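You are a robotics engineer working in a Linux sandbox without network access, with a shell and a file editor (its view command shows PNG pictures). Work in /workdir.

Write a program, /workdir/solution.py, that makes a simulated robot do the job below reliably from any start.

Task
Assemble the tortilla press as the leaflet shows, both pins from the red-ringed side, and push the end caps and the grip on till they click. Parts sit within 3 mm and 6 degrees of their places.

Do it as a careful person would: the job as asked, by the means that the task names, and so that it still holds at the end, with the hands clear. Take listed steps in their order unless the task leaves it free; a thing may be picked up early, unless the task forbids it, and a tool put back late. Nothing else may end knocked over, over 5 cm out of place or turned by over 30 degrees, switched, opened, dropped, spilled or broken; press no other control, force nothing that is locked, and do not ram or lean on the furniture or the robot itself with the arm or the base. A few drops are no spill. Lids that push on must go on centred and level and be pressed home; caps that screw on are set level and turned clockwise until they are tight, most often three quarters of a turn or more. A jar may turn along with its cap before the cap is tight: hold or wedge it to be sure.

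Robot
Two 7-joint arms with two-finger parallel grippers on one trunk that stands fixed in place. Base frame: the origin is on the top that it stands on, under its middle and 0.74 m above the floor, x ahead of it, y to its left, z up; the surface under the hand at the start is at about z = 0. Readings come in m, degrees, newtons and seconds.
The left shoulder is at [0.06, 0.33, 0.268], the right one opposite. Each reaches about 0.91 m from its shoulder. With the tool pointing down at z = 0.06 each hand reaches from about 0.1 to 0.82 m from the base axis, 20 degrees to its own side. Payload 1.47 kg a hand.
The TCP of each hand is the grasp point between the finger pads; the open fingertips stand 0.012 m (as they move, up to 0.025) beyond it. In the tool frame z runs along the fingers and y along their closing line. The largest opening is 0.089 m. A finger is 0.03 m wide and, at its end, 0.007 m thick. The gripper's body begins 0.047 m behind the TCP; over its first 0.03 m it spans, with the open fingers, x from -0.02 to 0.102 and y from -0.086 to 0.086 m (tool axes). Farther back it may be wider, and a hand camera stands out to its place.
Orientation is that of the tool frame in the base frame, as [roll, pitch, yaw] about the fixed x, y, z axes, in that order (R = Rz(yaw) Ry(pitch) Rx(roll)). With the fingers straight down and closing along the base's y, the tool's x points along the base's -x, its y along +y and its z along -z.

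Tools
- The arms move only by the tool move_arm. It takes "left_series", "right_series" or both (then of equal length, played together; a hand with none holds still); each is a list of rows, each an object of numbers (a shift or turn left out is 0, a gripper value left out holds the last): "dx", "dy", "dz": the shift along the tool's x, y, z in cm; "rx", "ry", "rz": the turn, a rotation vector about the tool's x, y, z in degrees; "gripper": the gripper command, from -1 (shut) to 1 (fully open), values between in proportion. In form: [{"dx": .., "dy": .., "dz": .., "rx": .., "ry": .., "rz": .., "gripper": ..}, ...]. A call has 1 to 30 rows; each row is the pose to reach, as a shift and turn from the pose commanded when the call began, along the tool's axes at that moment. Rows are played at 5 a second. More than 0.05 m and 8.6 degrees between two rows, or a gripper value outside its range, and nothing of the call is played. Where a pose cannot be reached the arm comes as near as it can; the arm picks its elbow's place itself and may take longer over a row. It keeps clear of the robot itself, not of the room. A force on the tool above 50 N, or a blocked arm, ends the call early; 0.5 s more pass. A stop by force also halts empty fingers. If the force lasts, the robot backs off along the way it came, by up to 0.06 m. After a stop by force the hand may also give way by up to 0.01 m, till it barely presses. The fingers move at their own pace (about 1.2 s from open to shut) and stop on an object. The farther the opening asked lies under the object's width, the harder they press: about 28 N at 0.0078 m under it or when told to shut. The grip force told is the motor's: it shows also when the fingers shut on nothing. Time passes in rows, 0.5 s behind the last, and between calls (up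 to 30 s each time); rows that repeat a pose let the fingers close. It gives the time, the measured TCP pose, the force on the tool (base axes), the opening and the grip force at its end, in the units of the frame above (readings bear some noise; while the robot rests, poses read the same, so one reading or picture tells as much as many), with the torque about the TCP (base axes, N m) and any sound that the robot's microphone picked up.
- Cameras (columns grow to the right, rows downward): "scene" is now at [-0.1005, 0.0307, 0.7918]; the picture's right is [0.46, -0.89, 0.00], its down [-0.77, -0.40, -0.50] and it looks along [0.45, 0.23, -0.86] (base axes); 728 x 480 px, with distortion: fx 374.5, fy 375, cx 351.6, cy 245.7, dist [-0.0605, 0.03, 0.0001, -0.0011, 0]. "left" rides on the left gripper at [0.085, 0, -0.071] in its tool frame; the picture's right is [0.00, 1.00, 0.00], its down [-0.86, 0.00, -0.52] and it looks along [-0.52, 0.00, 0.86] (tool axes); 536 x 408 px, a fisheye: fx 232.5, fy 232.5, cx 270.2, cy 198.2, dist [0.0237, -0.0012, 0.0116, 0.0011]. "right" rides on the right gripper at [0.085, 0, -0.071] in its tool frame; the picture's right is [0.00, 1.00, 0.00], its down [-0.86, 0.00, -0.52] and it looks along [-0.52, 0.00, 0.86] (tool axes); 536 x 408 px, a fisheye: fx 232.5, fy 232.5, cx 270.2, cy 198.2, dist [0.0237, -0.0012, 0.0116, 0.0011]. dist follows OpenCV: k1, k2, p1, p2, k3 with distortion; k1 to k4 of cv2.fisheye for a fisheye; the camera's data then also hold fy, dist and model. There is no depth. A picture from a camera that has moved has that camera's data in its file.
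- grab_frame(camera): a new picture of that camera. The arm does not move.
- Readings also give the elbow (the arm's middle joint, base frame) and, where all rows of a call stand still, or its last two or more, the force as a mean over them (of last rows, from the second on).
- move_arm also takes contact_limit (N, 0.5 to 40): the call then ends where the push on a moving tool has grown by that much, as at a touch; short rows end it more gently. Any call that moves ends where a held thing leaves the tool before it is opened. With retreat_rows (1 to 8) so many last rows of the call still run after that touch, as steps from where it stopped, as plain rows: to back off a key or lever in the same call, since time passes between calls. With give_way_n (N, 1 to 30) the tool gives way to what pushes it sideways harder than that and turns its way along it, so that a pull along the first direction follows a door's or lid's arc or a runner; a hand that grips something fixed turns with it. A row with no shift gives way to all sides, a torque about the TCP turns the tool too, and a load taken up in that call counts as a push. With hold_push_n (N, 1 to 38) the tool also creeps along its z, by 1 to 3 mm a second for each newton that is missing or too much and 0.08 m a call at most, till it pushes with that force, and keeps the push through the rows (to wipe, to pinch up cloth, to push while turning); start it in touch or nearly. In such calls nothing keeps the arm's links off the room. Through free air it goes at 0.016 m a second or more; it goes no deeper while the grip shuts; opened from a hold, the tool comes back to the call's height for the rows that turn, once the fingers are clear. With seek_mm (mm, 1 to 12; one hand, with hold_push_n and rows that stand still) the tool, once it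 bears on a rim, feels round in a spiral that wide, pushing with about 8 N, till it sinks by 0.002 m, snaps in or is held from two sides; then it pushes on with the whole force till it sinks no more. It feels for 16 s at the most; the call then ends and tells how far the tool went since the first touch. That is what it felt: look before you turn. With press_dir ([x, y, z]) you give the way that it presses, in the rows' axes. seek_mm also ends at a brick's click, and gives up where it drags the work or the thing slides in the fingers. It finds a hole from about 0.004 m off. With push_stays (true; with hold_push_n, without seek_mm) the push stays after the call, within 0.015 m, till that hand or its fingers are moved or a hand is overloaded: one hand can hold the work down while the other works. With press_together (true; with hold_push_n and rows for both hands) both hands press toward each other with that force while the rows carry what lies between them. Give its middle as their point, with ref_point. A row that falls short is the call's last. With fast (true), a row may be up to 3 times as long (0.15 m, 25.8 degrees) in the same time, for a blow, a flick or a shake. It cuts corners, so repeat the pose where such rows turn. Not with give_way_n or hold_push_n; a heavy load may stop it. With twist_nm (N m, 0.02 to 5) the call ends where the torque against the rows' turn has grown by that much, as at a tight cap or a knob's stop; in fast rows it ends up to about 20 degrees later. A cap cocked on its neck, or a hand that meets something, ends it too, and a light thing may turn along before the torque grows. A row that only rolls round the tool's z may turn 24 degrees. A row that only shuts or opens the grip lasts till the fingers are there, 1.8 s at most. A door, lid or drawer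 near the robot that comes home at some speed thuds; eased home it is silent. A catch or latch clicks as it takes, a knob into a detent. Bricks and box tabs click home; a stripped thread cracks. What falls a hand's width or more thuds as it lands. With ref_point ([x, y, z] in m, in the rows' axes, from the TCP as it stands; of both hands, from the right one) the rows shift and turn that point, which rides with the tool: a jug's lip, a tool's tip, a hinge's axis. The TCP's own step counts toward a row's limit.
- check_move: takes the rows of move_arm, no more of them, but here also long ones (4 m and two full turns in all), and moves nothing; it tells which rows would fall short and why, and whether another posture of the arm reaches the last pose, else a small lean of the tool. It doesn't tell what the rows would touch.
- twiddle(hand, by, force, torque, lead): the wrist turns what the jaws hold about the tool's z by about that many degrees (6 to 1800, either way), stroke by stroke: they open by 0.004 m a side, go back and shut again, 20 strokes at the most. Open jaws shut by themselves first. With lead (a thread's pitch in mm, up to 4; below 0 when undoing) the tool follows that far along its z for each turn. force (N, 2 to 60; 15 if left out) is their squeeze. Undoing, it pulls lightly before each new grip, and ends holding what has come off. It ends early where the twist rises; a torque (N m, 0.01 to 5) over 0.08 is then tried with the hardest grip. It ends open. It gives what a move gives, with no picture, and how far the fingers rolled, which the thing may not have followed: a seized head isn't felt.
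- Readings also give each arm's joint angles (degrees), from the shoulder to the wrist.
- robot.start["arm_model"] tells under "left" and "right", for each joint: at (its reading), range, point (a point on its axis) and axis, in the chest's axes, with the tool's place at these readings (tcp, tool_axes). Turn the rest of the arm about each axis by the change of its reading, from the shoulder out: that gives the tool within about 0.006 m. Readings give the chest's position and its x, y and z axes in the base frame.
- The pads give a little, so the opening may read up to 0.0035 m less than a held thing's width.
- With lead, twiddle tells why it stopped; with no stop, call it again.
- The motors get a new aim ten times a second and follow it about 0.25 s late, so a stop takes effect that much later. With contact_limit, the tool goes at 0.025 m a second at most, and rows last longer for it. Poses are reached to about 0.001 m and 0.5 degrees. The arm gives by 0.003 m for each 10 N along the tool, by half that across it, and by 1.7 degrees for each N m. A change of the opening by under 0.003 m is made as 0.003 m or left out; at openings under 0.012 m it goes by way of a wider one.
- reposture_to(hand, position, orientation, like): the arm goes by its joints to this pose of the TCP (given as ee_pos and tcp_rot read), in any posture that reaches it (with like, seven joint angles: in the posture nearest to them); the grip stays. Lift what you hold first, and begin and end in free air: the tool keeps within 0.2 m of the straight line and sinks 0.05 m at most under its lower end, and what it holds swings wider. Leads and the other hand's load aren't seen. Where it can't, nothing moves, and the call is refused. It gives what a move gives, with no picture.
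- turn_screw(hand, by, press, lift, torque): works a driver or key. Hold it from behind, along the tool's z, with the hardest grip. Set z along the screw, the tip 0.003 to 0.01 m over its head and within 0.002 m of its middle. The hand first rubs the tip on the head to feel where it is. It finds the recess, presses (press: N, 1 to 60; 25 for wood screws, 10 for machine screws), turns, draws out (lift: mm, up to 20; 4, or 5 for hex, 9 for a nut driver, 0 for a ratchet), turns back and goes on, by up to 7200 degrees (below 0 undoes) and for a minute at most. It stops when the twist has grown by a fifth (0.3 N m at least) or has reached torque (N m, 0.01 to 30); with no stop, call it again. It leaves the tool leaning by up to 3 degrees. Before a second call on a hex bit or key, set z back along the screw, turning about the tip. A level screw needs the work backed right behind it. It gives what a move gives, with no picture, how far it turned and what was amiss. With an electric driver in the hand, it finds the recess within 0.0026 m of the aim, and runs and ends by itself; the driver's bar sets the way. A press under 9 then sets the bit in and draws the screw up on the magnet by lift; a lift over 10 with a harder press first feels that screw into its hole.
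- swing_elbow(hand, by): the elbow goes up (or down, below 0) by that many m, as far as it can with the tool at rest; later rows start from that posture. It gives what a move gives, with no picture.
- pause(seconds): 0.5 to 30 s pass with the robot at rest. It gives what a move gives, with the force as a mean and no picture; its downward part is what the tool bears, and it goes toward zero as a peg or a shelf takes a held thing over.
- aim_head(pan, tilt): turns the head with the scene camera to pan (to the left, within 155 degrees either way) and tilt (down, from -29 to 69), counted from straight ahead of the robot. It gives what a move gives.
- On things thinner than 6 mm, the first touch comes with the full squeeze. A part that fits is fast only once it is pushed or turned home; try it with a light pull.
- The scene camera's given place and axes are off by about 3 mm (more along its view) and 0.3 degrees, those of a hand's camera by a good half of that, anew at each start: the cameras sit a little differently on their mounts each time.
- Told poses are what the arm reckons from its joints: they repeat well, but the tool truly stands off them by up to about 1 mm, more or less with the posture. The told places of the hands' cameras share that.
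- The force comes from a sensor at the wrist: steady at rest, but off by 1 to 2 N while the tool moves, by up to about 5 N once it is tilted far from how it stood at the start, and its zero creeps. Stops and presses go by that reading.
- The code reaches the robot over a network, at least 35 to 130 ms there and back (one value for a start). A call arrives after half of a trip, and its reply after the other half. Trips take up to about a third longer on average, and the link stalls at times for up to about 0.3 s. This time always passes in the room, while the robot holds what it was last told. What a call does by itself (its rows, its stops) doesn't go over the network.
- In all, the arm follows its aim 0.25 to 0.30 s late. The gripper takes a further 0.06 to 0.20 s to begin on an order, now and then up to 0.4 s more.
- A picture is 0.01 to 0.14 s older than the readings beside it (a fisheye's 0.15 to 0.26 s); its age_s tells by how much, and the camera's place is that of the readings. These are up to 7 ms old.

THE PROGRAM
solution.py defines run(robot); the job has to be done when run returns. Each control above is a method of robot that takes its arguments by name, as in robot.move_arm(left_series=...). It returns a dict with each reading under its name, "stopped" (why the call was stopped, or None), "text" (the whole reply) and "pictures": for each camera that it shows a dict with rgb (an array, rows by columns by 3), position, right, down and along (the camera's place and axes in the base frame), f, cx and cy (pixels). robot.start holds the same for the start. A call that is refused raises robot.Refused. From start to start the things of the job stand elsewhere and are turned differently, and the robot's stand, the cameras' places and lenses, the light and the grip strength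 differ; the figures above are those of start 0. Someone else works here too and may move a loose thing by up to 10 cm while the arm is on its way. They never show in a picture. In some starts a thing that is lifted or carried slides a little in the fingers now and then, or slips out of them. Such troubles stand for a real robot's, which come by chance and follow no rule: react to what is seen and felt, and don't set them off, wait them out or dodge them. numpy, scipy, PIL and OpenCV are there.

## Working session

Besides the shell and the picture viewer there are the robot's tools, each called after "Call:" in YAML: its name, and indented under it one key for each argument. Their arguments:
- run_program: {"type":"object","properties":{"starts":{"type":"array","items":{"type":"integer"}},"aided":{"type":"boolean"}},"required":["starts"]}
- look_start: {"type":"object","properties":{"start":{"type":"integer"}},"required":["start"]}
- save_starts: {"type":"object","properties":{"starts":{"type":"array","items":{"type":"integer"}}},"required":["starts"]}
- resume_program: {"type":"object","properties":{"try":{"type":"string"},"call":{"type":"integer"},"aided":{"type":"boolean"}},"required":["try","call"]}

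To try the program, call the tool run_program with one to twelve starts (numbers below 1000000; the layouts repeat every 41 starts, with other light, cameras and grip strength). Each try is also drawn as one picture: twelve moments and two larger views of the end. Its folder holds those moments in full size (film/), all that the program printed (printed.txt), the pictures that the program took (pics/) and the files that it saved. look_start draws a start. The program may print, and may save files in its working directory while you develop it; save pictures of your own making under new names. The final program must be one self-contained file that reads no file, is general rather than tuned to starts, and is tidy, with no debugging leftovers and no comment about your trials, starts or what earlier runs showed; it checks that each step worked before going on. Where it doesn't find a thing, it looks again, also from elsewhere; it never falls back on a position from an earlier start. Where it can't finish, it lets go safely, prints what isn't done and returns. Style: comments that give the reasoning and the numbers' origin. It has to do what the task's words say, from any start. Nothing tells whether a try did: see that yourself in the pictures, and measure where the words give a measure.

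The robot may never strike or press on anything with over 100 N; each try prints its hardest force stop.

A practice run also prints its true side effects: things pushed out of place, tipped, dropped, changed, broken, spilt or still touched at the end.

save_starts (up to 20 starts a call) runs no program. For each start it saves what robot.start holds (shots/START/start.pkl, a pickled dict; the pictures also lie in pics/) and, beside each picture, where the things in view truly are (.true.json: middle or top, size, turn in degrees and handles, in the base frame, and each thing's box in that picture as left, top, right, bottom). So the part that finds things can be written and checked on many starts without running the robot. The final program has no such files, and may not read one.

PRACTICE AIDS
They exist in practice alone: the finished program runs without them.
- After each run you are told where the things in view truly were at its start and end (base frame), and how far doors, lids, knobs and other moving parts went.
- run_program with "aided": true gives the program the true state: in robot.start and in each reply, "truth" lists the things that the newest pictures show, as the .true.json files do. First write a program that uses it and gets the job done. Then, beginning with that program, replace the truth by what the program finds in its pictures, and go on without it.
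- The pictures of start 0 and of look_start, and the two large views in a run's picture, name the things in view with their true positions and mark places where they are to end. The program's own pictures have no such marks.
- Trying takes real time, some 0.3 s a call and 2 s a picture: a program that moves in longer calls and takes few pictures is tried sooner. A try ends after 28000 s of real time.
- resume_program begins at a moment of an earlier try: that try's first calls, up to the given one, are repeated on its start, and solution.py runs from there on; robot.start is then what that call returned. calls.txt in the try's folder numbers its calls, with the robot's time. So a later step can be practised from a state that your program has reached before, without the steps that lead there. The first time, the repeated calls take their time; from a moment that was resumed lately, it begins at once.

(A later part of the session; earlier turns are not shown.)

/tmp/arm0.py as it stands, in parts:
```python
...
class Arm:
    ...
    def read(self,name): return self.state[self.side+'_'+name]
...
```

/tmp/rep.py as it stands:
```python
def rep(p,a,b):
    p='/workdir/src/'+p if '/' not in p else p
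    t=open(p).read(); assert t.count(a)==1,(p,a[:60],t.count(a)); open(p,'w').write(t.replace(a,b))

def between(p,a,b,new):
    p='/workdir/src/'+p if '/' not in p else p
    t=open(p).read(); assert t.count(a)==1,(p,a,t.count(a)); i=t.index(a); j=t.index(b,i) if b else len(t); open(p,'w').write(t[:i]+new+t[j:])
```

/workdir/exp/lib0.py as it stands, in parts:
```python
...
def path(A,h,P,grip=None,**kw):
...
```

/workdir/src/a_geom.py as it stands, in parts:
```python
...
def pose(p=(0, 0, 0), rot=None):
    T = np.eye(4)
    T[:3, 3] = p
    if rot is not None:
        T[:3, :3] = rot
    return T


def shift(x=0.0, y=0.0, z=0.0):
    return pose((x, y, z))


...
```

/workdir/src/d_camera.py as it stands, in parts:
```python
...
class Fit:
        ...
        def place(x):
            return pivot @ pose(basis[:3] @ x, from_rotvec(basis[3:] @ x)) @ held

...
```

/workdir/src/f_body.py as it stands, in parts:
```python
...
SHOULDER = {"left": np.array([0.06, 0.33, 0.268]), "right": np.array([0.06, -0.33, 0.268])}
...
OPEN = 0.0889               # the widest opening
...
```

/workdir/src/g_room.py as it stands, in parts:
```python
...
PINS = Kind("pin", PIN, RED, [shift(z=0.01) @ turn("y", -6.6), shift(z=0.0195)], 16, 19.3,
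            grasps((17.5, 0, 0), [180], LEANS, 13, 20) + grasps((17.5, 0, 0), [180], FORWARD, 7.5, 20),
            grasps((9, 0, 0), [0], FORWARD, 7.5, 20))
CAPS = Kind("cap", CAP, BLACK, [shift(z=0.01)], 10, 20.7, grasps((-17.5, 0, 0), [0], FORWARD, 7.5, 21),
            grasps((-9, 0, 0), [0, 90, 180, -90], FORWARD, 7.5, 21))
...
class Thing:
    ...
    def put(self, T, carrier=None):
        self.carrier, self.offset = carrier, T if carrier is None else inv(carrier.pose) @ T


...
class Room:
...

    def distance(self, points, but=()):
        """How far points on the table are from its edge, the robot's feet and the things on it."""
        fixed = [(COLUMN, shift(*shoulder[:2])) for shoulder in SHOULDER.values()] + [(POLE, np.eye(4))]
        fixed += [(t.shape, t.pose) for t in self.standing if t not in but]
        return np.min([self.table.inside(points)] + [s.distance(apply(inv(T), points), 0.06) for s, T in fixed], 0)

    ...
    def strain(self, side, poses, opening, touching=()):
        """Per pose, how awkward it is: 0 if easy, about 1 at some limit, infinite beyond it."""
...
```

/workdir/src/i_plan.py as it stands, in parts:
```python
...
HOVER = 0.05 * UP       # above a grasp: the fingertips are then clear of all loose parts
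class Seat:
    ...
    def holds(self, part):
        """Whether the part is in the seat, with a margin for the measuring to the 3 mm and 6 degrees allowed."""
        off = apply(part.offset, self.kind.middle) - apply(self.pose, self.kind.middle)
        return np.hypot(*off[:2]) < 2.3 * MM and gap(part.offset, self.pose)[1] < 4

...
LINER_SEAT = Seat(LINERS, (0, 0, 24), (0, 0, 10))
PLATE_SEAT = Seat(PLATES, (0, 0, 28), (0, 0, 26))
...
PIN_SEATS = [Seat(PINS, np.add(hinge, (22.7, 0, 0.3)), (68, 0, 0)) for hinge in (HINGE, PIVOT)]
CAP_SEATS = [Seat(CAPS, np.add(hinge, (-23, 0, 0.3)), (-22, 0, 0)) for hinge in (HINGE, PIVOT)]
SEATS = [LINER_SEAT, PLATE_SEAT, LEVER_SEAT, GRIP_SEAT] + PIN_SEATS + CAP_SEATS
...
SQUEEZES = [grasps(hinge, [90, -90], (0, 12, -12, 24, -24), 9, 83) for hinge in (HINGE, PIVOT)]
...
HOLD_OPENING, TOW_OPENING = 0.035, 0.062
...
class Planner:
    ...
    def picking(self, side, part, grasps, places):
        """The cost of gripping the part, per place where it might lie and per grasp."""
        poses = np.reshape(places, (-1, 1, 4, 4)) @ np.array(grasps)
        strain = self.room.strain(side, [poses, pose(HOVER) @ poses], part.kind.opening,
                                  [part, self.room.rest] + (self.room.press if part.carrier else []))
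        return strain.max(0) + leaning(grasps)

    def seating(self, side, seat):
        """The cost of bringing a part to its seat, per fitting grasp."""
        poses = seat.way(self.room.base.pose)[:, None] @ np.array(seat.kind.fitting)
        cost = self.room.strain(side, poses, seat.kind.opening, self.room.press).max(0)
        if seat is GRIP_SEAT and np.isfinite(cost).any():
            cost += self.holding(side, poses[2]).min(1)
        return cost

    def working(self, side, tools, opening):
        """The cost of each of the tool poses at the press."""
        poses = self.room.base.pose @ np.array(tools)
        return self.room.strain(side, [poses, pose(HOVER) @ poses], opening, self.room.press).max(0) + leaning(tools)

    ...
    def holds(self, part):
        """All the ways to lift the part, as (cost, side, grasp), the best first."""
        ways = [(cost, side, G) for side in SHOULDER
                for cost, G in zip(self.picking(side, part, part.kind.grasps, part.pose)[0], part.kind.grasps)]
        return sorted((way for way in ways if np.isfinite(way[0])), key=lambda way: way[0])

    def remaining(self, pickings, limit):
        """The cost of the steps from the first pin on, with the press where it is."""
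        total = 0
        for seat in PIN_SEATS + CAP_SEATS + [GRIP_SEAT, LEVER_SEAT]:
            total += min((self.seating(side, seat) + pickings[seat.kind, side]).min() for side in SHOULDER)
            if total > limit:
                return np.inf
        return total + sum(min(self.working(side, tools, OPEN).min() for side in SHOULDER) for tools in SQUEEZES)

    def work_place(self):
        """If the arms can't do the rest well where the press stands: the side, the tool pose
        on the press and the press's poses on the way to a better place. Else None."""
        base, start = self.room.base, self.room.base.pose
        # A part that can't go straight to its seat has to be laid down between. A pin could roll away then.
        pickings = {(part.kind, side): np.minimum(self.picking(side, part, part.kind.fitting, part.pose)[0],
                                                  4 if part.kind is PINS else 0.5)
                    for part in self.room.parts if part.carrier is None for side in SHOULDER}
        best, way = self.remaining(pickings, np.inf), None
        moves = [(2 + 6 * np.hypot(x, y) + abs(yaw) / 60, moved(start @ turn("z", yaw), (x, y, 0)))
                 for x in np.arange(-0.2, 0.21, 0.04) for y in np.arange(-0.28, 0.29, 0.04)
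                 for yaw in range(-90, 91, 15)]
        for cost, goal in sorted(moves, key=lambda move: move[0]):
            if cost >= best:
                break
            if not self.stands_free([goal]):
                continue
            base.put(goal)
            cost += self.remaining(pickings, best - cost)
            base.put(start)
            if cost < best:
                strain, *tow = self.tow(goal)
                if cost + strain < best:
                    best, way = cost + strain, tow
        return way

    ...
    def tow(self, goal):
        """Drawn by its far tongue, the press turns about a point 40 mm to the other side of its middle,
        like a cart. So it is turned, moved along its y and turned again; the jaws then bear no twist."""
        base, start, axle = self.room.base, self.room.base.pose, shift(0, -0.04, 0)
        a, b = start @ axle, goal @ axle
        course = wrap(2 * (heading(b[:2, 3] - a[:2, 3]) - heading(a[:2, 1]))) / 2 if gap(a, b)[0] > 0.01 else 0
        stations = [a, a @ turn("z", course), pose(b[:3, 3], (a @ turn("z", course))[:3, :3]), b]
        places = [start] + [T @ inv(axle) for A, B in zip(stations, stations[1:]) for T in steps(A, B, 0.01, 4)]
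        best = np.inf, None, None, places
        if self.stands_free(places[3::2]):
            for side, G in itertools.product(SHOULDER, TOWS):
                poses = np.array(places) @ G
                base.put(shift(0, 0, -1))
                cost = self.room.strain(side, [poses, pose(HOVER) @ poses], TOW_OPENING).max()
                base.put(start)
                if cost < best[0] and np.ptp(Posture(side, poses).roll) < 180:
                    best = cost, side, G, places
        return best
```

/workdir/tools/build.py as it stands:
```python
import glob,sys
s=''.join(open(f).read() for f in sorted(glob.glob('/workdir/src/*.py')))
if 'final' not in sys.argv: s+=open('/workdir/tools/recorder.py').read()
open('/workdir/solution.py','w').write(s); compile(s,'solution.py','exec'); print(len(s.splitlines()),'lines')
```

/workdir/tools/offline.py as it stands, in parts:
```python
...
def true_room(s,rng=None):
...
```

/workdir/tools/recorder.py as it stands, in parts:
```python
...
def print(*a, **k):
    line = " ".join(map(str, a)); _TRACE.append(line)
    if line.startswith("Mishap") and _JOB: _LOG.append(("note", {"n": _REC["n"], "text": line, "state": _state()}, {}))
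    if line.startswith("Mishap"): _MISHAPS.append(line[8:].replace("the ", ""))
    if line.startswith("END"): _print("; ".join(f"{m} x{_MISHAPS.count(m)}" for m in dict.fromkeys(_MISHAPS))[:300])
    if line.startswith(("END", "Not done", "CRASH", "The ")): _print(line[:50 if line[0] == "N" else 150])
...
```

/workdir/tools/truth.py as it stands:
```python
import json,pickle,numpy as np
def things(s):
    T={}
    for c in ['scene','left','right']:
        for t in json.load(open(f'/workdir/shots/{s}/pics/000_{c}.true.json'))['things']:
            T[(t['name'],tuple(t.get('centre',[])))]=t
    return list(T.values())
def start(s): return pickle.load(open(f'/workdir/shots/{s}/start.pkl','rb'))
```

```bash
cd /workdir && export OMP_NUM_THREADS=1 OPENBLAS_NUM_THREADS=1 && cat /tmp/t3.py; python3 tools/build.py; (time python3 /tmp/t3.py $(seq 0 20) > /tmp/t3a.txt 2>&1 &  python3 /tmp/t3.py $(seq 21 40) > /tmp/t3b.txt 2>&1; wait); cat /tmp/t3a.txt /tmp/t3b.txt | cut -c1-220
```

```text
import sys; sys.path.insert(0,'/workdir/tools')
from offline import *
def lean(G): return int(round(np.degrees(np.arccos(-G[2,2]))))
def do(room,pl,part,seat):
    w=pl.direct(part,seat); h=pl.holds(part); txt=''
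    if not w or w[0][0]>2.5:
        r=pl.lay_aside(part,seat,h[:6]) if h else None
        if r and (not w or r[0]+1<w[0][0]):
            txt=f'T{r[1][0]}{lean(r[2])}>'; part.put(r[3]); w=pl.direct(part,seat)
    txt=f'{part.name}:'+txt+(f'{w[0][1][0]}{lean(w[0][2])}({w[0][0]:.1f})' if w else 'FAIL'+('seat' if h else 'pick'))
    part.put(room.base.pose@seat.pose,room.base); return txt
for s in map(int,sys.argv[1:]):
    t=time.time()
    try: room=true_room(s,np.random.default_rng(s))
    except IndexError: print(s,'missing truth'); continue
    if any(p.offset is None for p in room.parts): print(s,'missing truth'); continue
    pl=Planner(room); li,pa,le,gr,p1,p2,c1,c2=room.parts
    out=[do(room,pl,li,LINER_SEAT),do(room,pl,pa,PLATE_SEAT)]
    B=room.base.pose; way=pl.work_place()
    if way:
        room.base.put(way[2][-1]); out.append(f'TOW{way[0][0]} {np.round((room.base.pose-B)[:2,3]*100)} {wrap(yaw_of(room.base.pose)-yaw_of(B)):.0f}')
    for part,seat in((p1,PIN_SEATS[0]),(c1,CAP_SEATS[0]),(le,LEVER_SEAT),(p2,PIN_SEATS[1]),(c2,CAP_SEATS[1]),(gr,GRIP_SEAT)): out.append(do(room,pl,part,seat))
    out.append('sq %.1f %.1f'%tuple(min(pl.working(side,q,OPEN).min() for side in SHOULDER) for q in SQUEEZES))
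    print(s,B[:2,3].round(2),' '.join(out),f'{time.time()-t:.0f}s',flush=True)
1939 lines
0 [0.36 0.25] liner:l0(0.0) plate:l0(0.0) pin:r12(0.2) cap:r24(0.4) lever:l0(0.0) pin:l0(0.0) cap:l0(0.0) grip:Tl0>l24(1.2) sq 0.0 0.0 1s
1 [ 0.4  -0.13] liner:r0(0.0) plate:l0(0.0) pin:r0(0.1) cap:r0(0.0) lever:r0(0.0) pin:r0(0.0) cap:r12(0.1) grip:r24(1.8) sq 0.0 0.0 0s
2 [ 0.38 -0.17] liner:r12(0.1) plate:l0(0.0) pin:r24(0.4) cap:r24(1.2) lever:r0(0.0) pin:r0(0.0) cap:r12(0.1) grip:l0(0.5) sq 0.0 0.0 0s
3 [ 0.31 -0.26] liner:r12(0.1) plate:l0(0.0) TOWl [ 0. 12.] -45 pin:r12(0.3) cap:r0(0.3) lever:l0(0.0) pin:r0(0.0) cap:r0(0.0) grip:l0(0.1) sq 0.0 0.0 10s
4 [0.27 0.23] liner:l0(0.0) plate:l12(0.1) TOWr [ 0. -4.] 30 pin:r12(0.2) cap:r12(0.1) lever:l0(0.0) pin:l0(0.0) cap:l0(0.0) grip:l12(0.2) sq 0.0 0.0 2s
5 [ 0.38 -0.25] liner:r0(0.0) plate:l0(0.0) pin:r35(0.8) cap:Tr12>r0(0.1) lever:r0(0.0) pin:r0(0.0) cap:r0(0.0) grip:r12(1.0) sq 0.0 0.1 0s
6 missing truth
7 [0.3  0.24] liner:l0(0.0) plate:l0(0.1) TOWr [  0. -12.] 15 pin:r12(0.2) cap:Tl12>r0(0.0) lever:l0(0.0) pin:l0(0.0) cap:l0(0.1) grip:l12(0.1) sq 0.0 0.0 3s
8 [ 0.4  -0.16] liner:r24(0.3) plate:l0(0.0) pin:r12(0.2) cap:r24(0.4) lever:r0(0.0) pin:r0(0.0) cap:r0(0.0) grip:r0(0.1) sq 0.0 0.0 0s
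9 missing truth
10 [0.32 0.25] liner:l0(0.0) plate:l0(0.0) TOWl [-4. -8.] 30 pin:r12(0.2) cap:l12(1.1) lever:l0(0.0) pin:l0(0.0) cap:l0(0.0) grip:l12(0.1) sq 0.0 0.0 6s
11 [0.28 0.25] liner:l0(0.0) plate:l0(0.4) TOWr [  0. -12.] 15 pin:r12(0.2) cap:r0(0.0) lever:l0(0.0) pin:l0(0.0) cap:l12(0.2) grip:l12(0.1) sq 0.0 0.0 4s
12 missing truth
13 [0.26 0.24] liner:l0(0.0) plate:l12(0.1) TOWr [ 0. -4.] 30 pin:r12(0.2) cap:r12(0.1) lever:l0(0.0) pin:r0(0.0) cap:l0(0.1) grip:l12(0.3) sq 0.0 0.0 4s
14 [ 0.32 -0.27] liner:r0(0.0) plate:l0(0.0) TOWr [ 4. 16.] 0 pin:r12(0.2) cap:r0(1.3) lever:l0(0.0) pin:r0(0.0) cap:r0(0.0) grip:r0(0.1) sq 0.0 0.0 3s
15 [ 0.39 -0.15] liner:r12(0.1) plate:l0(0.0) pin:r12(0.2) cap:l24(0.4) lever:r0(0.0) pin:r0(0.0) cap:r0(0.0) grip:r12(0.6) sq 0.0 0.0 0s
16 [0.38 0.04] liner:l0(0.0) plate:l0(0.0) pin:r12(0.2) cap:l12(1.0) lever:l0(0.1) pin:r0(0.0) cap:l0(0.0) grip:l0(0.9) sq 0.0 0.0 0s
17 [ 0.35 -0.14] liner:r0(0.0) plate:l0(0.0) pin:r0(0.2) cap:r12(0.2) lever:r12(0.1) pin:r12(0.1) cap:r0(0.0) grip:r12(0.9) sq 0.0 0.0 0s
18 [0.3  0.26] liner:l0(0.0) plate:l0(0.0) TOWr [  0. -16.] 15 pin:r12(0.2) cap:l12(0.1) lever:l0(0.0) pin:l0(0.0) cap:r12(0.1) grip:l0(0.1) sq 0.0 0.0 5s
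19 [0.31 0.24] liner:l0(0.0) plate:l0(0.3) TOWl [-4. -4.] 30 pin:r0(0.1) cap:l24(0.7) lever:l0(0.0) pin:l0(0.0) cap:r12(0.2) grip:l12(0.2) sq 0.0 0.0 4s
20 missing truth
21 [ 0.37 -0.15] liner:r0(0.0) plate:l0(0.0) pin:r0(0.2) cap:r12(0.1) lever:r12(0.1) pin:r0(0.1) cap:r12(0.1) grip:r12(0.9) sq 0.0 0.0 0s
22 [ 0.44 -0.16] liner:r0(0.0) plate:l0(0.0) pin:r0(0.2) cap:r12(0.1) lever:l0(0.0) pin:r0(0.0) cap:r0(0.0) grip:r0(0.1) sq 0.0 0.1 0s
23 [0.26 0.25] liner:l0(0.0) plate:l12(0.1) TOWr [  4. -12.] 15 pin:r12(0.2) cap:l24(0.7) lever:l0(0.0) pin:l0(0.0) cap:l0(0.0) grip:l12(0.1) sq 0.0 0.0 3s
24 [0.3  0.25] liner:l0(0.0) plate:l0(0.0) TOWr [  4. -16.] 0 pin:r0(0.1) cap:l0(0.0) lever:l0(0.0) pin:r0(0.0) cap:l0(0.0) grip:l0(0.1) sq 0.0 0.0 3s
25 [ 0.39 -0.12] liner:r0(0.0) plate:l0(0.0) pin:r12(0.2) cap:r12(0.5) lever:r0(0.2) pin:r0(0.1) cap:r0(0.0) grip:Tr12>r0(0.5) sq 0.0 0.0 0s
26 [0.28 0.24] liner:l0(0.0) plate:l12(0.1) TOWr [ 4. -8.] 15 pin:r0(0.1) cap:r0(0.0) lever:l0(0.0) pin:l0(0.0) cap:l0(0.0) grip:l12(0.1) sq 0.0 0.0 3s
27 [0.37 0.12] liner:l0(0.0) plate:l0(0.0) pin:l24(0.4) cap:l0(0.1) lever:l0(0.0) pin:l24(1.0) cap:l12(0.1) grip:l12(0.6) sq 0.0 0.0 0s
28 [ 0.36 -0.15] liner:r0(0.0) plate:l0(0.0) pin:r0(0.2) cap:r12(0.2) lever:r0(0.0) pin:r0(0.0) cap:r12(0.1) grip:Tl35>r12(0.6) sq 0.0 0.0 1s
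29 [ 0.39 -0.16] liner:r12(0.3) plate:l0(0.0) pin:r12(0.2) cap:r0(0.0) lever:l0(0.0) pin:r0(0.0) cap:r0(0.0) grip:r0(0.2) sq 0.0 0.0 0s
30 missing truth
31 [ 0.34 -0.26] liner:r0(0.1) plate:l0(0.0) TOWr [ 4. 12.] 0 pin:r12(0.2) cap:r0(0.0) lever:l0(0.0) pin:r0(0.1) cap:r0(0.0) grip:r0(0.1) sq 0.0 0.0 6s
32 [ 0.38 -0.16] liner:r0(0.0) plate:l0(0.0) pin:r12(0.2) cap:r0(0.9) lever:l0(0.0) pin:r0(0.0) cap:Tr24>r0(0.0) grip:l0(0.4) sq 0.0 0.0 0s
33 [0.29 0.26] liner:l0(0.0) plate:l35(1.1) TOWr [  4. -12.] 0 pin:r12(0.2) cap:Tl12>r0(0.0) lever:l0(0.0) pin:l12(0.3) cap:r12(0.1) grip:l0(0.1) sq 0.0 0.0 5s
34 [ 0.39 -0.16] liner:r0(0.0) plate:l0(0.0) pin:r12(0.2) cap:r24(1.3) lever:l0(0.0) pin:r0(0.0) cap:r0(0.0) grip:l0(0.5) sq 0.0 0.0 0s
35 missing truth
36 [ 0.38 -0.28] liner:r0(0.0) plate:r0(0.0) pin:r35(0.7) cap:Tr0>l0(0.0) lever:r0(0.0) pin:r0(0.0) cap:r0(0.0) grip:Tl0>r24(1.2) sq 0.0 0.0 2s
37 [ 0.4  -0.16] liner:r0(0.1) plate:l0(0.0) pin:r12(0.2) cap:r24(0.4) lever:l0(0.0) pin:r0(0.0) cap:Tr24>r0(0.0) grip:l12(0.1) sq 0.0 0.0 0s
38 [0.34 0.25] liner:l0(0.0) plate:l0(0.0) pin:r0(0.2) cap:FAILseat lever:l0(0.0) pin:r0(0.0) cap:l0(0.0) grip:l24(1.3) sq 0.6 0.1 1s
39 [0.32 0.26] liner:l0(0.0) plate:l0(0.0) TOWl [-4. -8.] 30 pin:r12(0.2) cap:r0(0.6) lever:l0(0.0) pin:l0(0.0) cap:r0(0.0) grip:l12(0.1) sq 0.0 0.0 5s
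40 [ 0.33 -0.06] liner:l0(0.0) plate:l0(0.0) pin:r12(0.2) cap:Tl12>l0(0.0) lever:r12(0.1) pin:r0(0.0) cap:Tr24>r0(0.0) grip:l0(0.8) sq 0.0 0.0 1s
real	0m43.760s
user	0m43.377s
sys	0m0.074s
```

```bash
cd /workdir && export OMP_NUM_THREADS=1 OPENBLAS_NUM_THREADS=1 && cat tools/offline.py; cat > /tmp/t38.py <<'E'
import sys; sys.path.insert(0,'/workdir/tools')
from offline import *
s=38
room=true_room(s,np.random.default_rng(s))
pl=Planner(room); li,pa,le,gr,p1,p2,c1,c2=room.parts
li.put(room.base.pose@LINER_SEAT.pose,room.base); pa.put(room.base.pose@PLATE_SEAT.pose,room.base)
for side in SHOULDER: print(side, pl.seating(side,CAP_SEATS[0]).round(2))
p1.put(room.base.pose@PIN_SEATS[0].pose,room.base)
for side in SHOULDER: print(side, pl.seating(side,CAP_SEATS[0]).round(2), pl.picking(side,c1,c1.kind.grasps,c1.pose).round(2))
print(c1.pose.round(3), c2.pose.round(3))
print(pl.holds(c1)[:3])
E
python3 /tmp/t38.py
```

```text
"""Room from the truth of a saved start."""
import sys,time; sys.path.insert(0,'/workdir/tools')
from dev import *
import truth
ns=loadsrc(); globals().update({k:v for k,v in ns.items() if k!='__name__'})
np.set_printoptions(precision=3,suppress=True,linewidth=200)
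def tool(S,side): return pose(S[side+'_ee_pos'],Rotation.from_euler('xyz',S[side+'_tcp_rot'],degrees=True).as_matrix())
def pics(S):
    out=[]
    for c,d in S['pictures'].items():
        p=Picture(d)
        for side in('left','right'):
            T=tool(S,side); m,r=Posture(side,T,S[side+'_opening'],S[side+'_elbow']).balls()
            if side==c:
                p.cover([apply(T,x) for x in hand_outline(S[side+'_opening'])]); p.cover_balls(m[0,-6:],r[-6:])
            else: p.cover_balls(m[0],r)
            p.cover([apply(shift(*SHOULDER[side][:2]),s.corners) for s in COLUMN.solids])
        p.cover([s.corners for s in POLE.solids])
        out.append(p)
    return out
import os
def true_room(s,rng=None):
    S=truth.start(s); room=Room(); tt=truth.things(s)
    f=f'/tmp/table{s}.pkl'
    if not os.path.exists(f):
        t=Table(pics(S)); pickle.dump((t.frame,t.half),open(f,'wb'))
    room.table=Table.__new__(Table); room.table.frame,room.table.half=pickle.load(open(f,'rb'))
    get=lambda n:[t for t in tt if t['name']==n]
    P=lambda t,z=0,dy=0:flat(*t['centre'][:2],t['yaw']+dy,z)
    flip=lambda:180*int(rng.integers(2)) if rng is not None else 0
    room.leaflet.put(P(get('leaflet')[0])); room.table.face(room.leaflet.pose)
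    room.base.put(P(get('tortilla press base')[0]))
    li,pl,le,gr,p1,p2,c1,c2=room.parts
    li.put(P(get('press liner')[0])@shift(-.0165,0,0)); pl.put(P(get('pressing plate')[0])@shift(0,.02,0))
    le.put(P(get('press lever')[0],.008,flip())@shift(0,.113,0)); gr.put(P(get('lever grip')[0],.011,90+flip())@shift(.0375,0,0))
    r=get('pin rest')[0]; room.rest.put(P(r)@shift(.028,0,0))
    for p,t in zip((p1,p2),get('press pin')): p.put(flat(*t['centre'][:2],r['yaw'],.0195)@shift(.0215,0,0))
    for p,t in zip((c1,c2),get('end cap')): p.put(P(t,.01,flip())@shift(.009,0,0))
    return room
left [ inf  inf  inf 0.51]
right [inf inf inf inf]
left [inf inf inf inf] [[ inf  inf  inf  inf  inf  inf  inf  inf 0.98 0.09 0.35 0.73  inf  inf  inf  inf  inf  inf  inf  inf]]
right [inf inf inf inf] [[ inf  inf  inf  inf  inf  inf  inf  inf 0.98 0.09 0.35 0.73  inf  inf  inf  inf  inf  inf  inf  inf]]
[[ 0.208  0.978  0.     0.117]
 [-0.978  0.208  0.     0.041]
 [ 0.     0.     1.     0.01 ]
 [ 0.     0.     0.     1.   ]] [[-0.407  0.914  0.     0.286]
 [-0.914 -0.407  0.    -0.153]
 [ 0.     0.     1.     0.01 ]
 [ 0.     0.     0.     1.   ]]
[(np.float64(0.08740959706477724), 'left', array([[ 0.   ,  1.   ,  0.   , -0.009],
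       [ 0.978, -0.   , -0.208,  0.003],
       [-0.208,  0.   , -0.978,  0.02 ],
       [ 0.   ,  0.   ,  0.   ,  1.   ]])), (np.float64(0.08740959706477724), 'right', array([[ 0.   ,  1.   ,  0.   , -0.009],
       [ 0.978, -0.   , -0.208,  0.003],
       [-0.208,  0.   , -0.978,  0.02 ],
       [ 0.   ,  0.   ,  0.   ,  1.   ]])), (np.float64(0.34581816942959653), 'left', array([[ 0.   ,  1.   ,  0.   , -0.009],
       [ 0.914, -0.   , -0.407,  0.006],
       [-0.407,  0.   , -0.914,  0.021],
       [ 0.   ,  0.   ,  0.   ,  1.   ]]))]
```

```bash
cd /workdir && export OMP_NUM_THREADS=1 OPENBLAS_NUM_THREADS=1 && cat /tmp/rep.py; cat > /tmp/e.py <<'E'
exec(open('/tmp/rep.py').read())
rep('g_room','''    def distance(self, points, but=()):''','''    @contextlib.contextmanager
    def supposing(self):
        """Things that are moved in thought within this go back afterwards."""
        states = [(thing, thing.carrier, thing.offset) for thing in self.things]
        try:
            yield
        finally:
            for thing, carrier, offset in states:
                thing.carrier, thing.offset = carrier, offset

    def distance(self, points, but=()):''')
between('i_plan','    def remaining(self','    def work_place','''    def remaining(self, place, pickings, limit):
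        """The cost of the steps from the first pin on, with the press at that place."""
        room, total = self.room, 0
        with room.supposing():
            room.base.put(place)
            for k in (4, 6, 2, 5, 7, 3):
                part, seat = room.parts[k], SEATS[k]
                total += min((self.seating(side, seat) + pickings[part, side]).min() for side in SHOULDER)
                part.put(place @ seat.pose, room.base)
                if part.kind is CAPS:
                    total += min(self.working(side, SQUEEZES[k - 6], OPEN).min() for side in SHOULDER)
                if total > limit:
                    return np.inf
        return total

''')
rep('i_plan','''        base, start = self.room.base, self.room.base.pose
        # A part''','''        start = self.room.base.pose
        # A part''')
rep('i_plan','pickings = {(part.kind, side): np.minimum(self.picking(side, part, part.kind.fitting, part.pose)[0],\n                                                  4 if part.kind is PINS else 0.5)\n                    for part in self.room.parts if part.carrier is None for side in SHOULDER}',
 'pickings = {(part, side): np.minimum(self.picking(side, part, part.kind.fitting, part.pose)[0],\n                                             4 if part.kind is PINS else 0.5)\n                    for part in self.room.parts[2:] for side in SHOULDER}')
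rep('i_plan','self.remaining(pickings, np.inf), None','self.remaining(start, pickings, np.inf), None')
rep('i_plan','''            base.put(goal)
            cost += self.remaining(pickings, best - cost)
            base.put(start)
''','''            cost += self.remaining(goal, pickings, best - cost)
''')
rep('i_plan','''                base.put(shift(0, 0, -1))
                cost = self.room.strain(side, [poses, pose(HOVER) @ poses], TOW_OPENING).max()
                base.put(start)
''','''                with self.room.supposing():
                    base.put(shift(0, 0, -1))
                    cost = self.room.strain(side, [poses, pose(HOVER) @ poses], TOW_OPENING).max()
''')
E
python3 /tmp/e.py && python3 tools/build.py && (time python3 /tmp/t3.py $(seq 0 20) > /tmp/t3a.txt 2>&1 &  python3 /tmp/t3.py $(seq 21 40) > /tmp/t3b.txt 2>&1; wait); cat /tmp/t3a.txt /tmp/t3b.txt | cut -c1-220 | grep -E "TOW|FAIL|Error|line"
```

```text
def rep(p,a,b):
    p='/workdir/src/'+p if '/' not in p else p
    t=open(p).read(); assert t.count(a)==1,(p,a[:60],t.count(a)); open(p,'w').write(t.replace(a,b))

def between(p,a,b,new):
    p='/workdir/src/'+p if '/' not in p else p
    t=open(p).read(); assert t.count(a)==1,(p,a,t.count(a)); i=t.index(a); j=t.index(b,i) if b else len(t); open(p,'w').write(t[:i]+new+t[j:])
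0 [0.36 0.25] liner:l0(0.0) plate:l0(0.0) pin:r12(0.2) cap:r24(0.4) lever:l0(0.0) pin:l0(0.0) cap:l0(0.0) grip:Tl0>l24(1.2) sq 0.0 0.0 1s
1 [ 0.4  -0.13] liner:r0(0.0) plate:l0(0.0) pin:r0(0.1) cap:r0(0.0) lever:r0(0.0) pin:r0(0.0) cap:r12(0.1) grip:r24(1.8) sq 0.0 0.0 0s
2 [ 0.38 -0.17] liner:r12(0.1) plate:l0(0.0) pin:r24(0.4) cap:r24(1.2) lever:r0(0.0) pin:r0(0.0) cap:r12(0.1) grip:l0(0.5) sq 0.0 0.0 0s
3 [ 0.31 -0.26] liner:r12(0.1) plate:l0(0.0) TOWl [ 0. 12.] -45 pin:r12(0.3) cap:r0(0.3) lever:l0(0.0) pin:r0(0.0) cap:r0(0.0) grip:l0(0.1) sq 0.0 0.0 10s
4 [0.27 0.23] liner:l0(0.0) plate:l12(0.1) TOWr [ 0. -4.] 30 pin:r12(0.2) cap:r12(0.1) lever:l0(0.0) pin:l0(0.0) cap:l0(0.0) grip:l12(0.2) sq 0.0 0.0 2s
5 [ 0.38 -0.25] liner:r0(0.0) plate:l0(0.0) pin:r35(0.8) cap:Tr12>r0(0.1) lever:r0(0.0) pin:r0(0.0) cap:r0(0.0) grip:r12(1.0) sq 0.0 0.1 0s
7 [0.3  0.24] liner:l0(0.0) plate:l0(0.1) TOWr [  0. -12.] 15 pin:r12(0.2) cap:Tl12>r0(0.0) lever:l0(0.0) pin:l0(0.0) cap:l0(0.1) grip:l12(0.1) sq 0.0 0.0 3s
8 [ 0.4  -0.16] liner:r24(0.3) plate:l0(0.0) pin:r12(0.2) cap:r24(0.4) lever:r0(0.0) pin:r0(0.0) cap:r0(0.0) grip:r0(0.1) sq 0.0 0.0 0s
10 [0.32 0.25] liner:l0(0.0) plate:l0(0.0) TOWl [-4. -8.] 30 pin:r12(0.2) cap:l12(1.1) lever:l0(0.0) pin:l0(0.0) cap:l0(0.0) grip:l12(0.1) sq 0.0 0.0 6s
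11 [0.28 0.25] liner:l0(0.0) plate:l0(0.4) TOWr [  0. -12.] 15 pin:r12(0.2) cap:r0(0.0) lever:l0(0.0) pin:l0(0.0) cap:l12(0.2) grip:l12(0.1) sq 0.0 0.0 4s
13 [0.26 0.24] liner:l0(0.0) plate:l12(0.1) TOWr [ 0. -4.] 30 pin:r12(0.2) cap:r12(0.1) lever:l0(0.0) pin:r0(0.0) cap:l0(0.1) grip:l12(0.3) sq 0.0 0.0 4s
14 [ 0.32 -0.27] liner:r0(0.0) plate:l0(0.0) TOWr [ 4. 16.] 0 pin:r12(0.2) cap:r0(1.3) lever:l0(0.0) pin:r0(0.0) cap:r0(0.0) grip:r0(0.1) sq 0.0 0.0 3s
15 [ 0.39 -0.15] liner:r12(0.1) plate:l0(0.0) pin:r12(0.2) cap:l24(0.4) lever:r0(0.0) pin:r0(0.0) cap:r0(0.0) grip:r12(0.6) sq 0.0 0.0 0s
16 [0.38 0.04] liner:l0(0.0) plate:l0(0.0) pin:r12(0.2) cap:l12(1.0) lever:l0(0.1) pin:r0(0.0) cap:l0(0.0) grip:l0(0.9) sq 0.0 0.0 0s
17 [ 0.35 -0.14] liner:r0(0.0) plate:l0(0.0) pin:r0(0.2) cap:r12(0.2) lever:r12(0.1) pin:r12(0.1) cap:r0(0.0) grip:r12(0.9) sq 0.0 0.0 0s
18 [0.3  0.26] liner:l0(0.0) plate:l0(0.0) TOWr [  0. -16.] 15 pin:r12(0.2) cap:l12(0.1) lever:l0(0.0) pin:l0(0.0) cap:r12(0.1) grip:l0(0.1) sq 0.0 0.0 5s
19 [0.31 0.24] liner:l0(0.0) plate:l0(0.3) TOWl [-4. -4.] 30 pin:r0(0.1) cap:l24(0.7) lever:l0(0.0) pin:l0(0.0) cap:r12(0.2) grip:l12(0.2) sq 0.0 0.0 4s
21 [ 0.37 -0.15] liner:r0(0.0) plate:l0(0.0) pin:r0(0.2) cap:r12(0.1) lever:r12(0.1) pin:r0(0.1) cap:r12(0.1) grip:r12(0.9) sq 0.0 0.0 0s
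22 [ 0.44 -0.16] liner:r0(0.0) plate:l0(0.0) pin:r0(0.2) cap:r12(0.1) lever:l0(0.0) pin:r0(0.0) cap:r0(0.0) grip:r0(0.1) sq 0.0 0.1 0s
23 [0.26 0.25] liner:l0(0.0) plate:l12(0.1) TOWr [  4. -12.] 15 pin:r12(0.2) cap:l24(0.7) lever:l0(0.0) pin:l0(0.0) cap:l0(0.0) grip:l12(0.1) sq 0.0 0.0 3s
24 [0.3  0.25] liner:l0(0.0) plate:l0(0.0) TOWr [  4. -16.] 0 pin:r0(0.1) cap:l0(0.0) lever:l0(0.0) pin:r0(0.0) cap:l0(0.0) grip:l0(0.1) sq 0.0 0.0 3s
25 [ 0.39 -0.12] liner:r0(0.0) plate:l0(0.0) pin:r12(0.2) cap:r12(0.5) lever:r0(0.2) pin:r0(0.1) cap:r0(0.0) grip:Tr12>r0(0.5) sq 0.0 0.0 0s
26 [0.28 0.24] liner:l0(0.0) plate:l12(0.1) TOWr [ 4. -8.] 15 pin:r0(0.1) cap:r0(0.0) lever:l0(0.0) pin:l0(0.0) cap:l0(0.0) grip:l12(0.1) sq 0.0 0.0 3s
27 [0.37 0.12] liner:l0(0.0) plate:l0(0.0) pin:l24(0.4) cap:l0(0.1) lever:l0(0.0) pin:l24(1.0) cap:l12(0.1) grip:l12(0.6) sq 0.0 0.0 0s
28 [ 0.36 -0.15] liner:r0(0.0) plate:l0(0.0) pin:r0(0.2) cap:r12(0.2) lever:r0(0.0) pin:r0(0.0) cap:r12(0.1) grip:Tl35>r12(0.6) sq 0.0 0.0 1s
29 [ 0.39 -0.16] liner:r12(0.3) plate:l0(0.0) pin:r12(0.2) cap:r0(0.0) lever:l0(0.0) pin:r0(0.0) cap:r0(0.0) grip:r0(0.2) sq 0.0 0.0 0s
31 [ 0.34 -0.26] liner:r0(0.1) plate:l0(0.0) TOWr [ 4. 12.] 0 pin:r12(0.2) cap:r0(0.0) lever:l0(0.0) pin:r0(0.1) cap:r0(0.0) grip:r0(0.1) sq 0.0 0.0 6s
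32 [ 0.38 -0.16] liner:r0(0.0) plate:l0(0.0) pin:r12(0.2) cap:r0(0.9) lever:l0(0.0) pin:r0(0.0) cap:Tr24>r0(0.0) grip:l0(0.4) sq 0.0 0.0 0s
33 [0.29 0.26] liner:l0(0.0) plate:l35(1.1) TOWr [  4. -12.] 0 pin:r12(0.2) cap:Tl12>r0(0.0) lever:l0(0.0) pin:l12(0.3) cap:r12(0.1) grip:l0(0.1) sq 0.0 0.0 5s
34 [ 0.39 -0.16] liner:r0(0.0) plate:l0(0.0) pin:r12(0.2) cap:r24(1.3) lever:l0(0.0) pin:r0(0.0) cap:r0(0.0) grip:l0(0.5) sq 0.0 0.0 0s
36 [ 0.38 -0.28] liner:r0(0.0) plate:r0(0.0) pin:r35(0.7) cap:Tr0>l0(0.0) lever:r0(0.0) pin:r0(0.0) cap:r0(0.0) grip:Tl0>r24(1.2) sq 0.0 0.0 2s
37 [ 0.4  -0.16] liner:r0(0.1) plate:l0(0.0) pin:r12(0.2) cap:r24(0.4) lever:l0(0.0) pin:r0(0.0) cap:Tr24>r0(0.0) grip:l12(0.1) sq 0.0 0.0 0s
38 [0.34 0.25] liner:l0(0.0) plate:l0(0.0) pin:r0(0.2) cap:FAILseat lever:l0(0.0) pin:r0(0.0) cap:l0(0.0) grip:l24(1.3) sq 0.6 0.1 1s
39 [0.32 0.26] liner:l0(0.0) plate:l0(0.0) TOWl [-4. -8.] 30 pin:r12(0.2) cap:r0(0.6) lever:l0(0.0) pin:l0(0.0) cap:r0(0.0) grip:l12(0.1) sq 0.0 0.0 5s
40 [ 0.33 -0.06] liner:l0(0.0) plate:l0(0.0) pin:r12(0.2) cap:Tl12>l0(0.0) lever:r12(0.1) pin:r0(0.0) cap:Tr24>r0(0.0) grip:l0(0.8) sq 0.0 0.0 1sTraceback (most recent call last):
  File "/tmp/e.py", line 2, in <module>
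    rep('g_room','''    def distance(self, points, but=()):''','''    @contextlib.contextmanager
    ~~~^^^^^^^^^^^^^^^^^^^^^^^^^^^^^^^^^^^^^^^^^^^^^^^^^^^^^^^^^^^^^^^^^^^^^^^^^^^^^^^^^^^^^^^^^
        def supposing(self):
        ^^^^^^^^^^^^^^^^^^^^
    ...<7 lines>...
    
    
        def distance(self, points, but=()):''')
        ^^^^^^^^^^^^^^^^^^^^^^^^^^^^^^^^^^^^^^^
  File "<string>", line 4, in rep
FileNotFoundError: [Errno 2] No such file or directory: '/workdir/src/g_room'
```

```bash
cd /workdir && export OMP_NUM_THREADS=1 OPENBLAS_NUM_THREADS=1 && sed -i "s|p='/workdir/src/'+p if '/' not in p else p|p='/workdir/src/'+p.removesuffix('.py')+'.py' if '/' not in p else p|" /tmp/rep.py && cp /tmp/rep.py tools/rep.py && cp /tmp/t3.py tools/t3.py && python3 /tmp/e.py && python3 tools/build.py && { python3 /tmp/t3.py $(seq 0 20) > /tmp/t3a.txt 2>&1 &  python3 /tmp/t3.py $(seq 21 40) > /tmp/t3b.txt 2>&1; wait; cat /tmp/t3a.txt /tmp/t3b.txt | grep -E "TOW|FAIL|Error|line " | sed -E 's/ liner.*TOW/ TOW/; s/ pin:.*sq/ sq/' | cut -c1-220; grep -h FAIL /tmp/t3[ab].txt; }
```

```text
1953 lines
3 [ 0.31 -0.26] TOWl [ 0. 12.] -45 sq 0.0 0.0 11s
4 [0.27 0.23] TOWr [ 0. -4.] 30 sq 0.0 0.0 5s
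7 [0.3  0.24] TOWr [  0. -12.] 15 sq 0.0 0.0 7s
10 [0.32 0.25] TOWl [-4. -4.] 30 sq 0.0 0.0 10s
11 [0.28 0.25] TOWr [  0. -12.] 15 sq 0.0 0.0 3s
13 [0.26 0.24] TOWr [ 0. -8.] 30 sq 0.0 0.0 3s
14 [ 0.32 -0.27] TOWr [ 4. 16.] 0 sq 0.0 0.0 6s
18 [0.3  0.26] TOWr [  0. -16.] 15 sq 0.0 0.0 5s
19 [0.31 0.24] TOWr [ 0. -4.] 30 sq 0.0 0.0 7s
23 [0.26 0.25] TOWr [  4. -12.] 15 sq 0.0 0.0 5s
24 [0.3  0.25] TOWr [  0. -12.] 15 sq 0.0 0.0 3s
26 [0.28 0.24] TOWr [ 4. -8.] 15 sq 0.0 0.0 2s
31 [ 0.34 -0.26] TOWr [ 4. 12.] 0 sq 0.0 0.0 7s
33 [0.29 0.26] TOWr [  4. -12.] 0 sq 0.0 0.0 7s
38 [0.34 0.25] TOWr [  0. -16.] 0 sq 0.0 0.0 6s
39 [0.32 0.26] TOWl [ -4. -12.] 15 sq 0.0 0.0 7s
```

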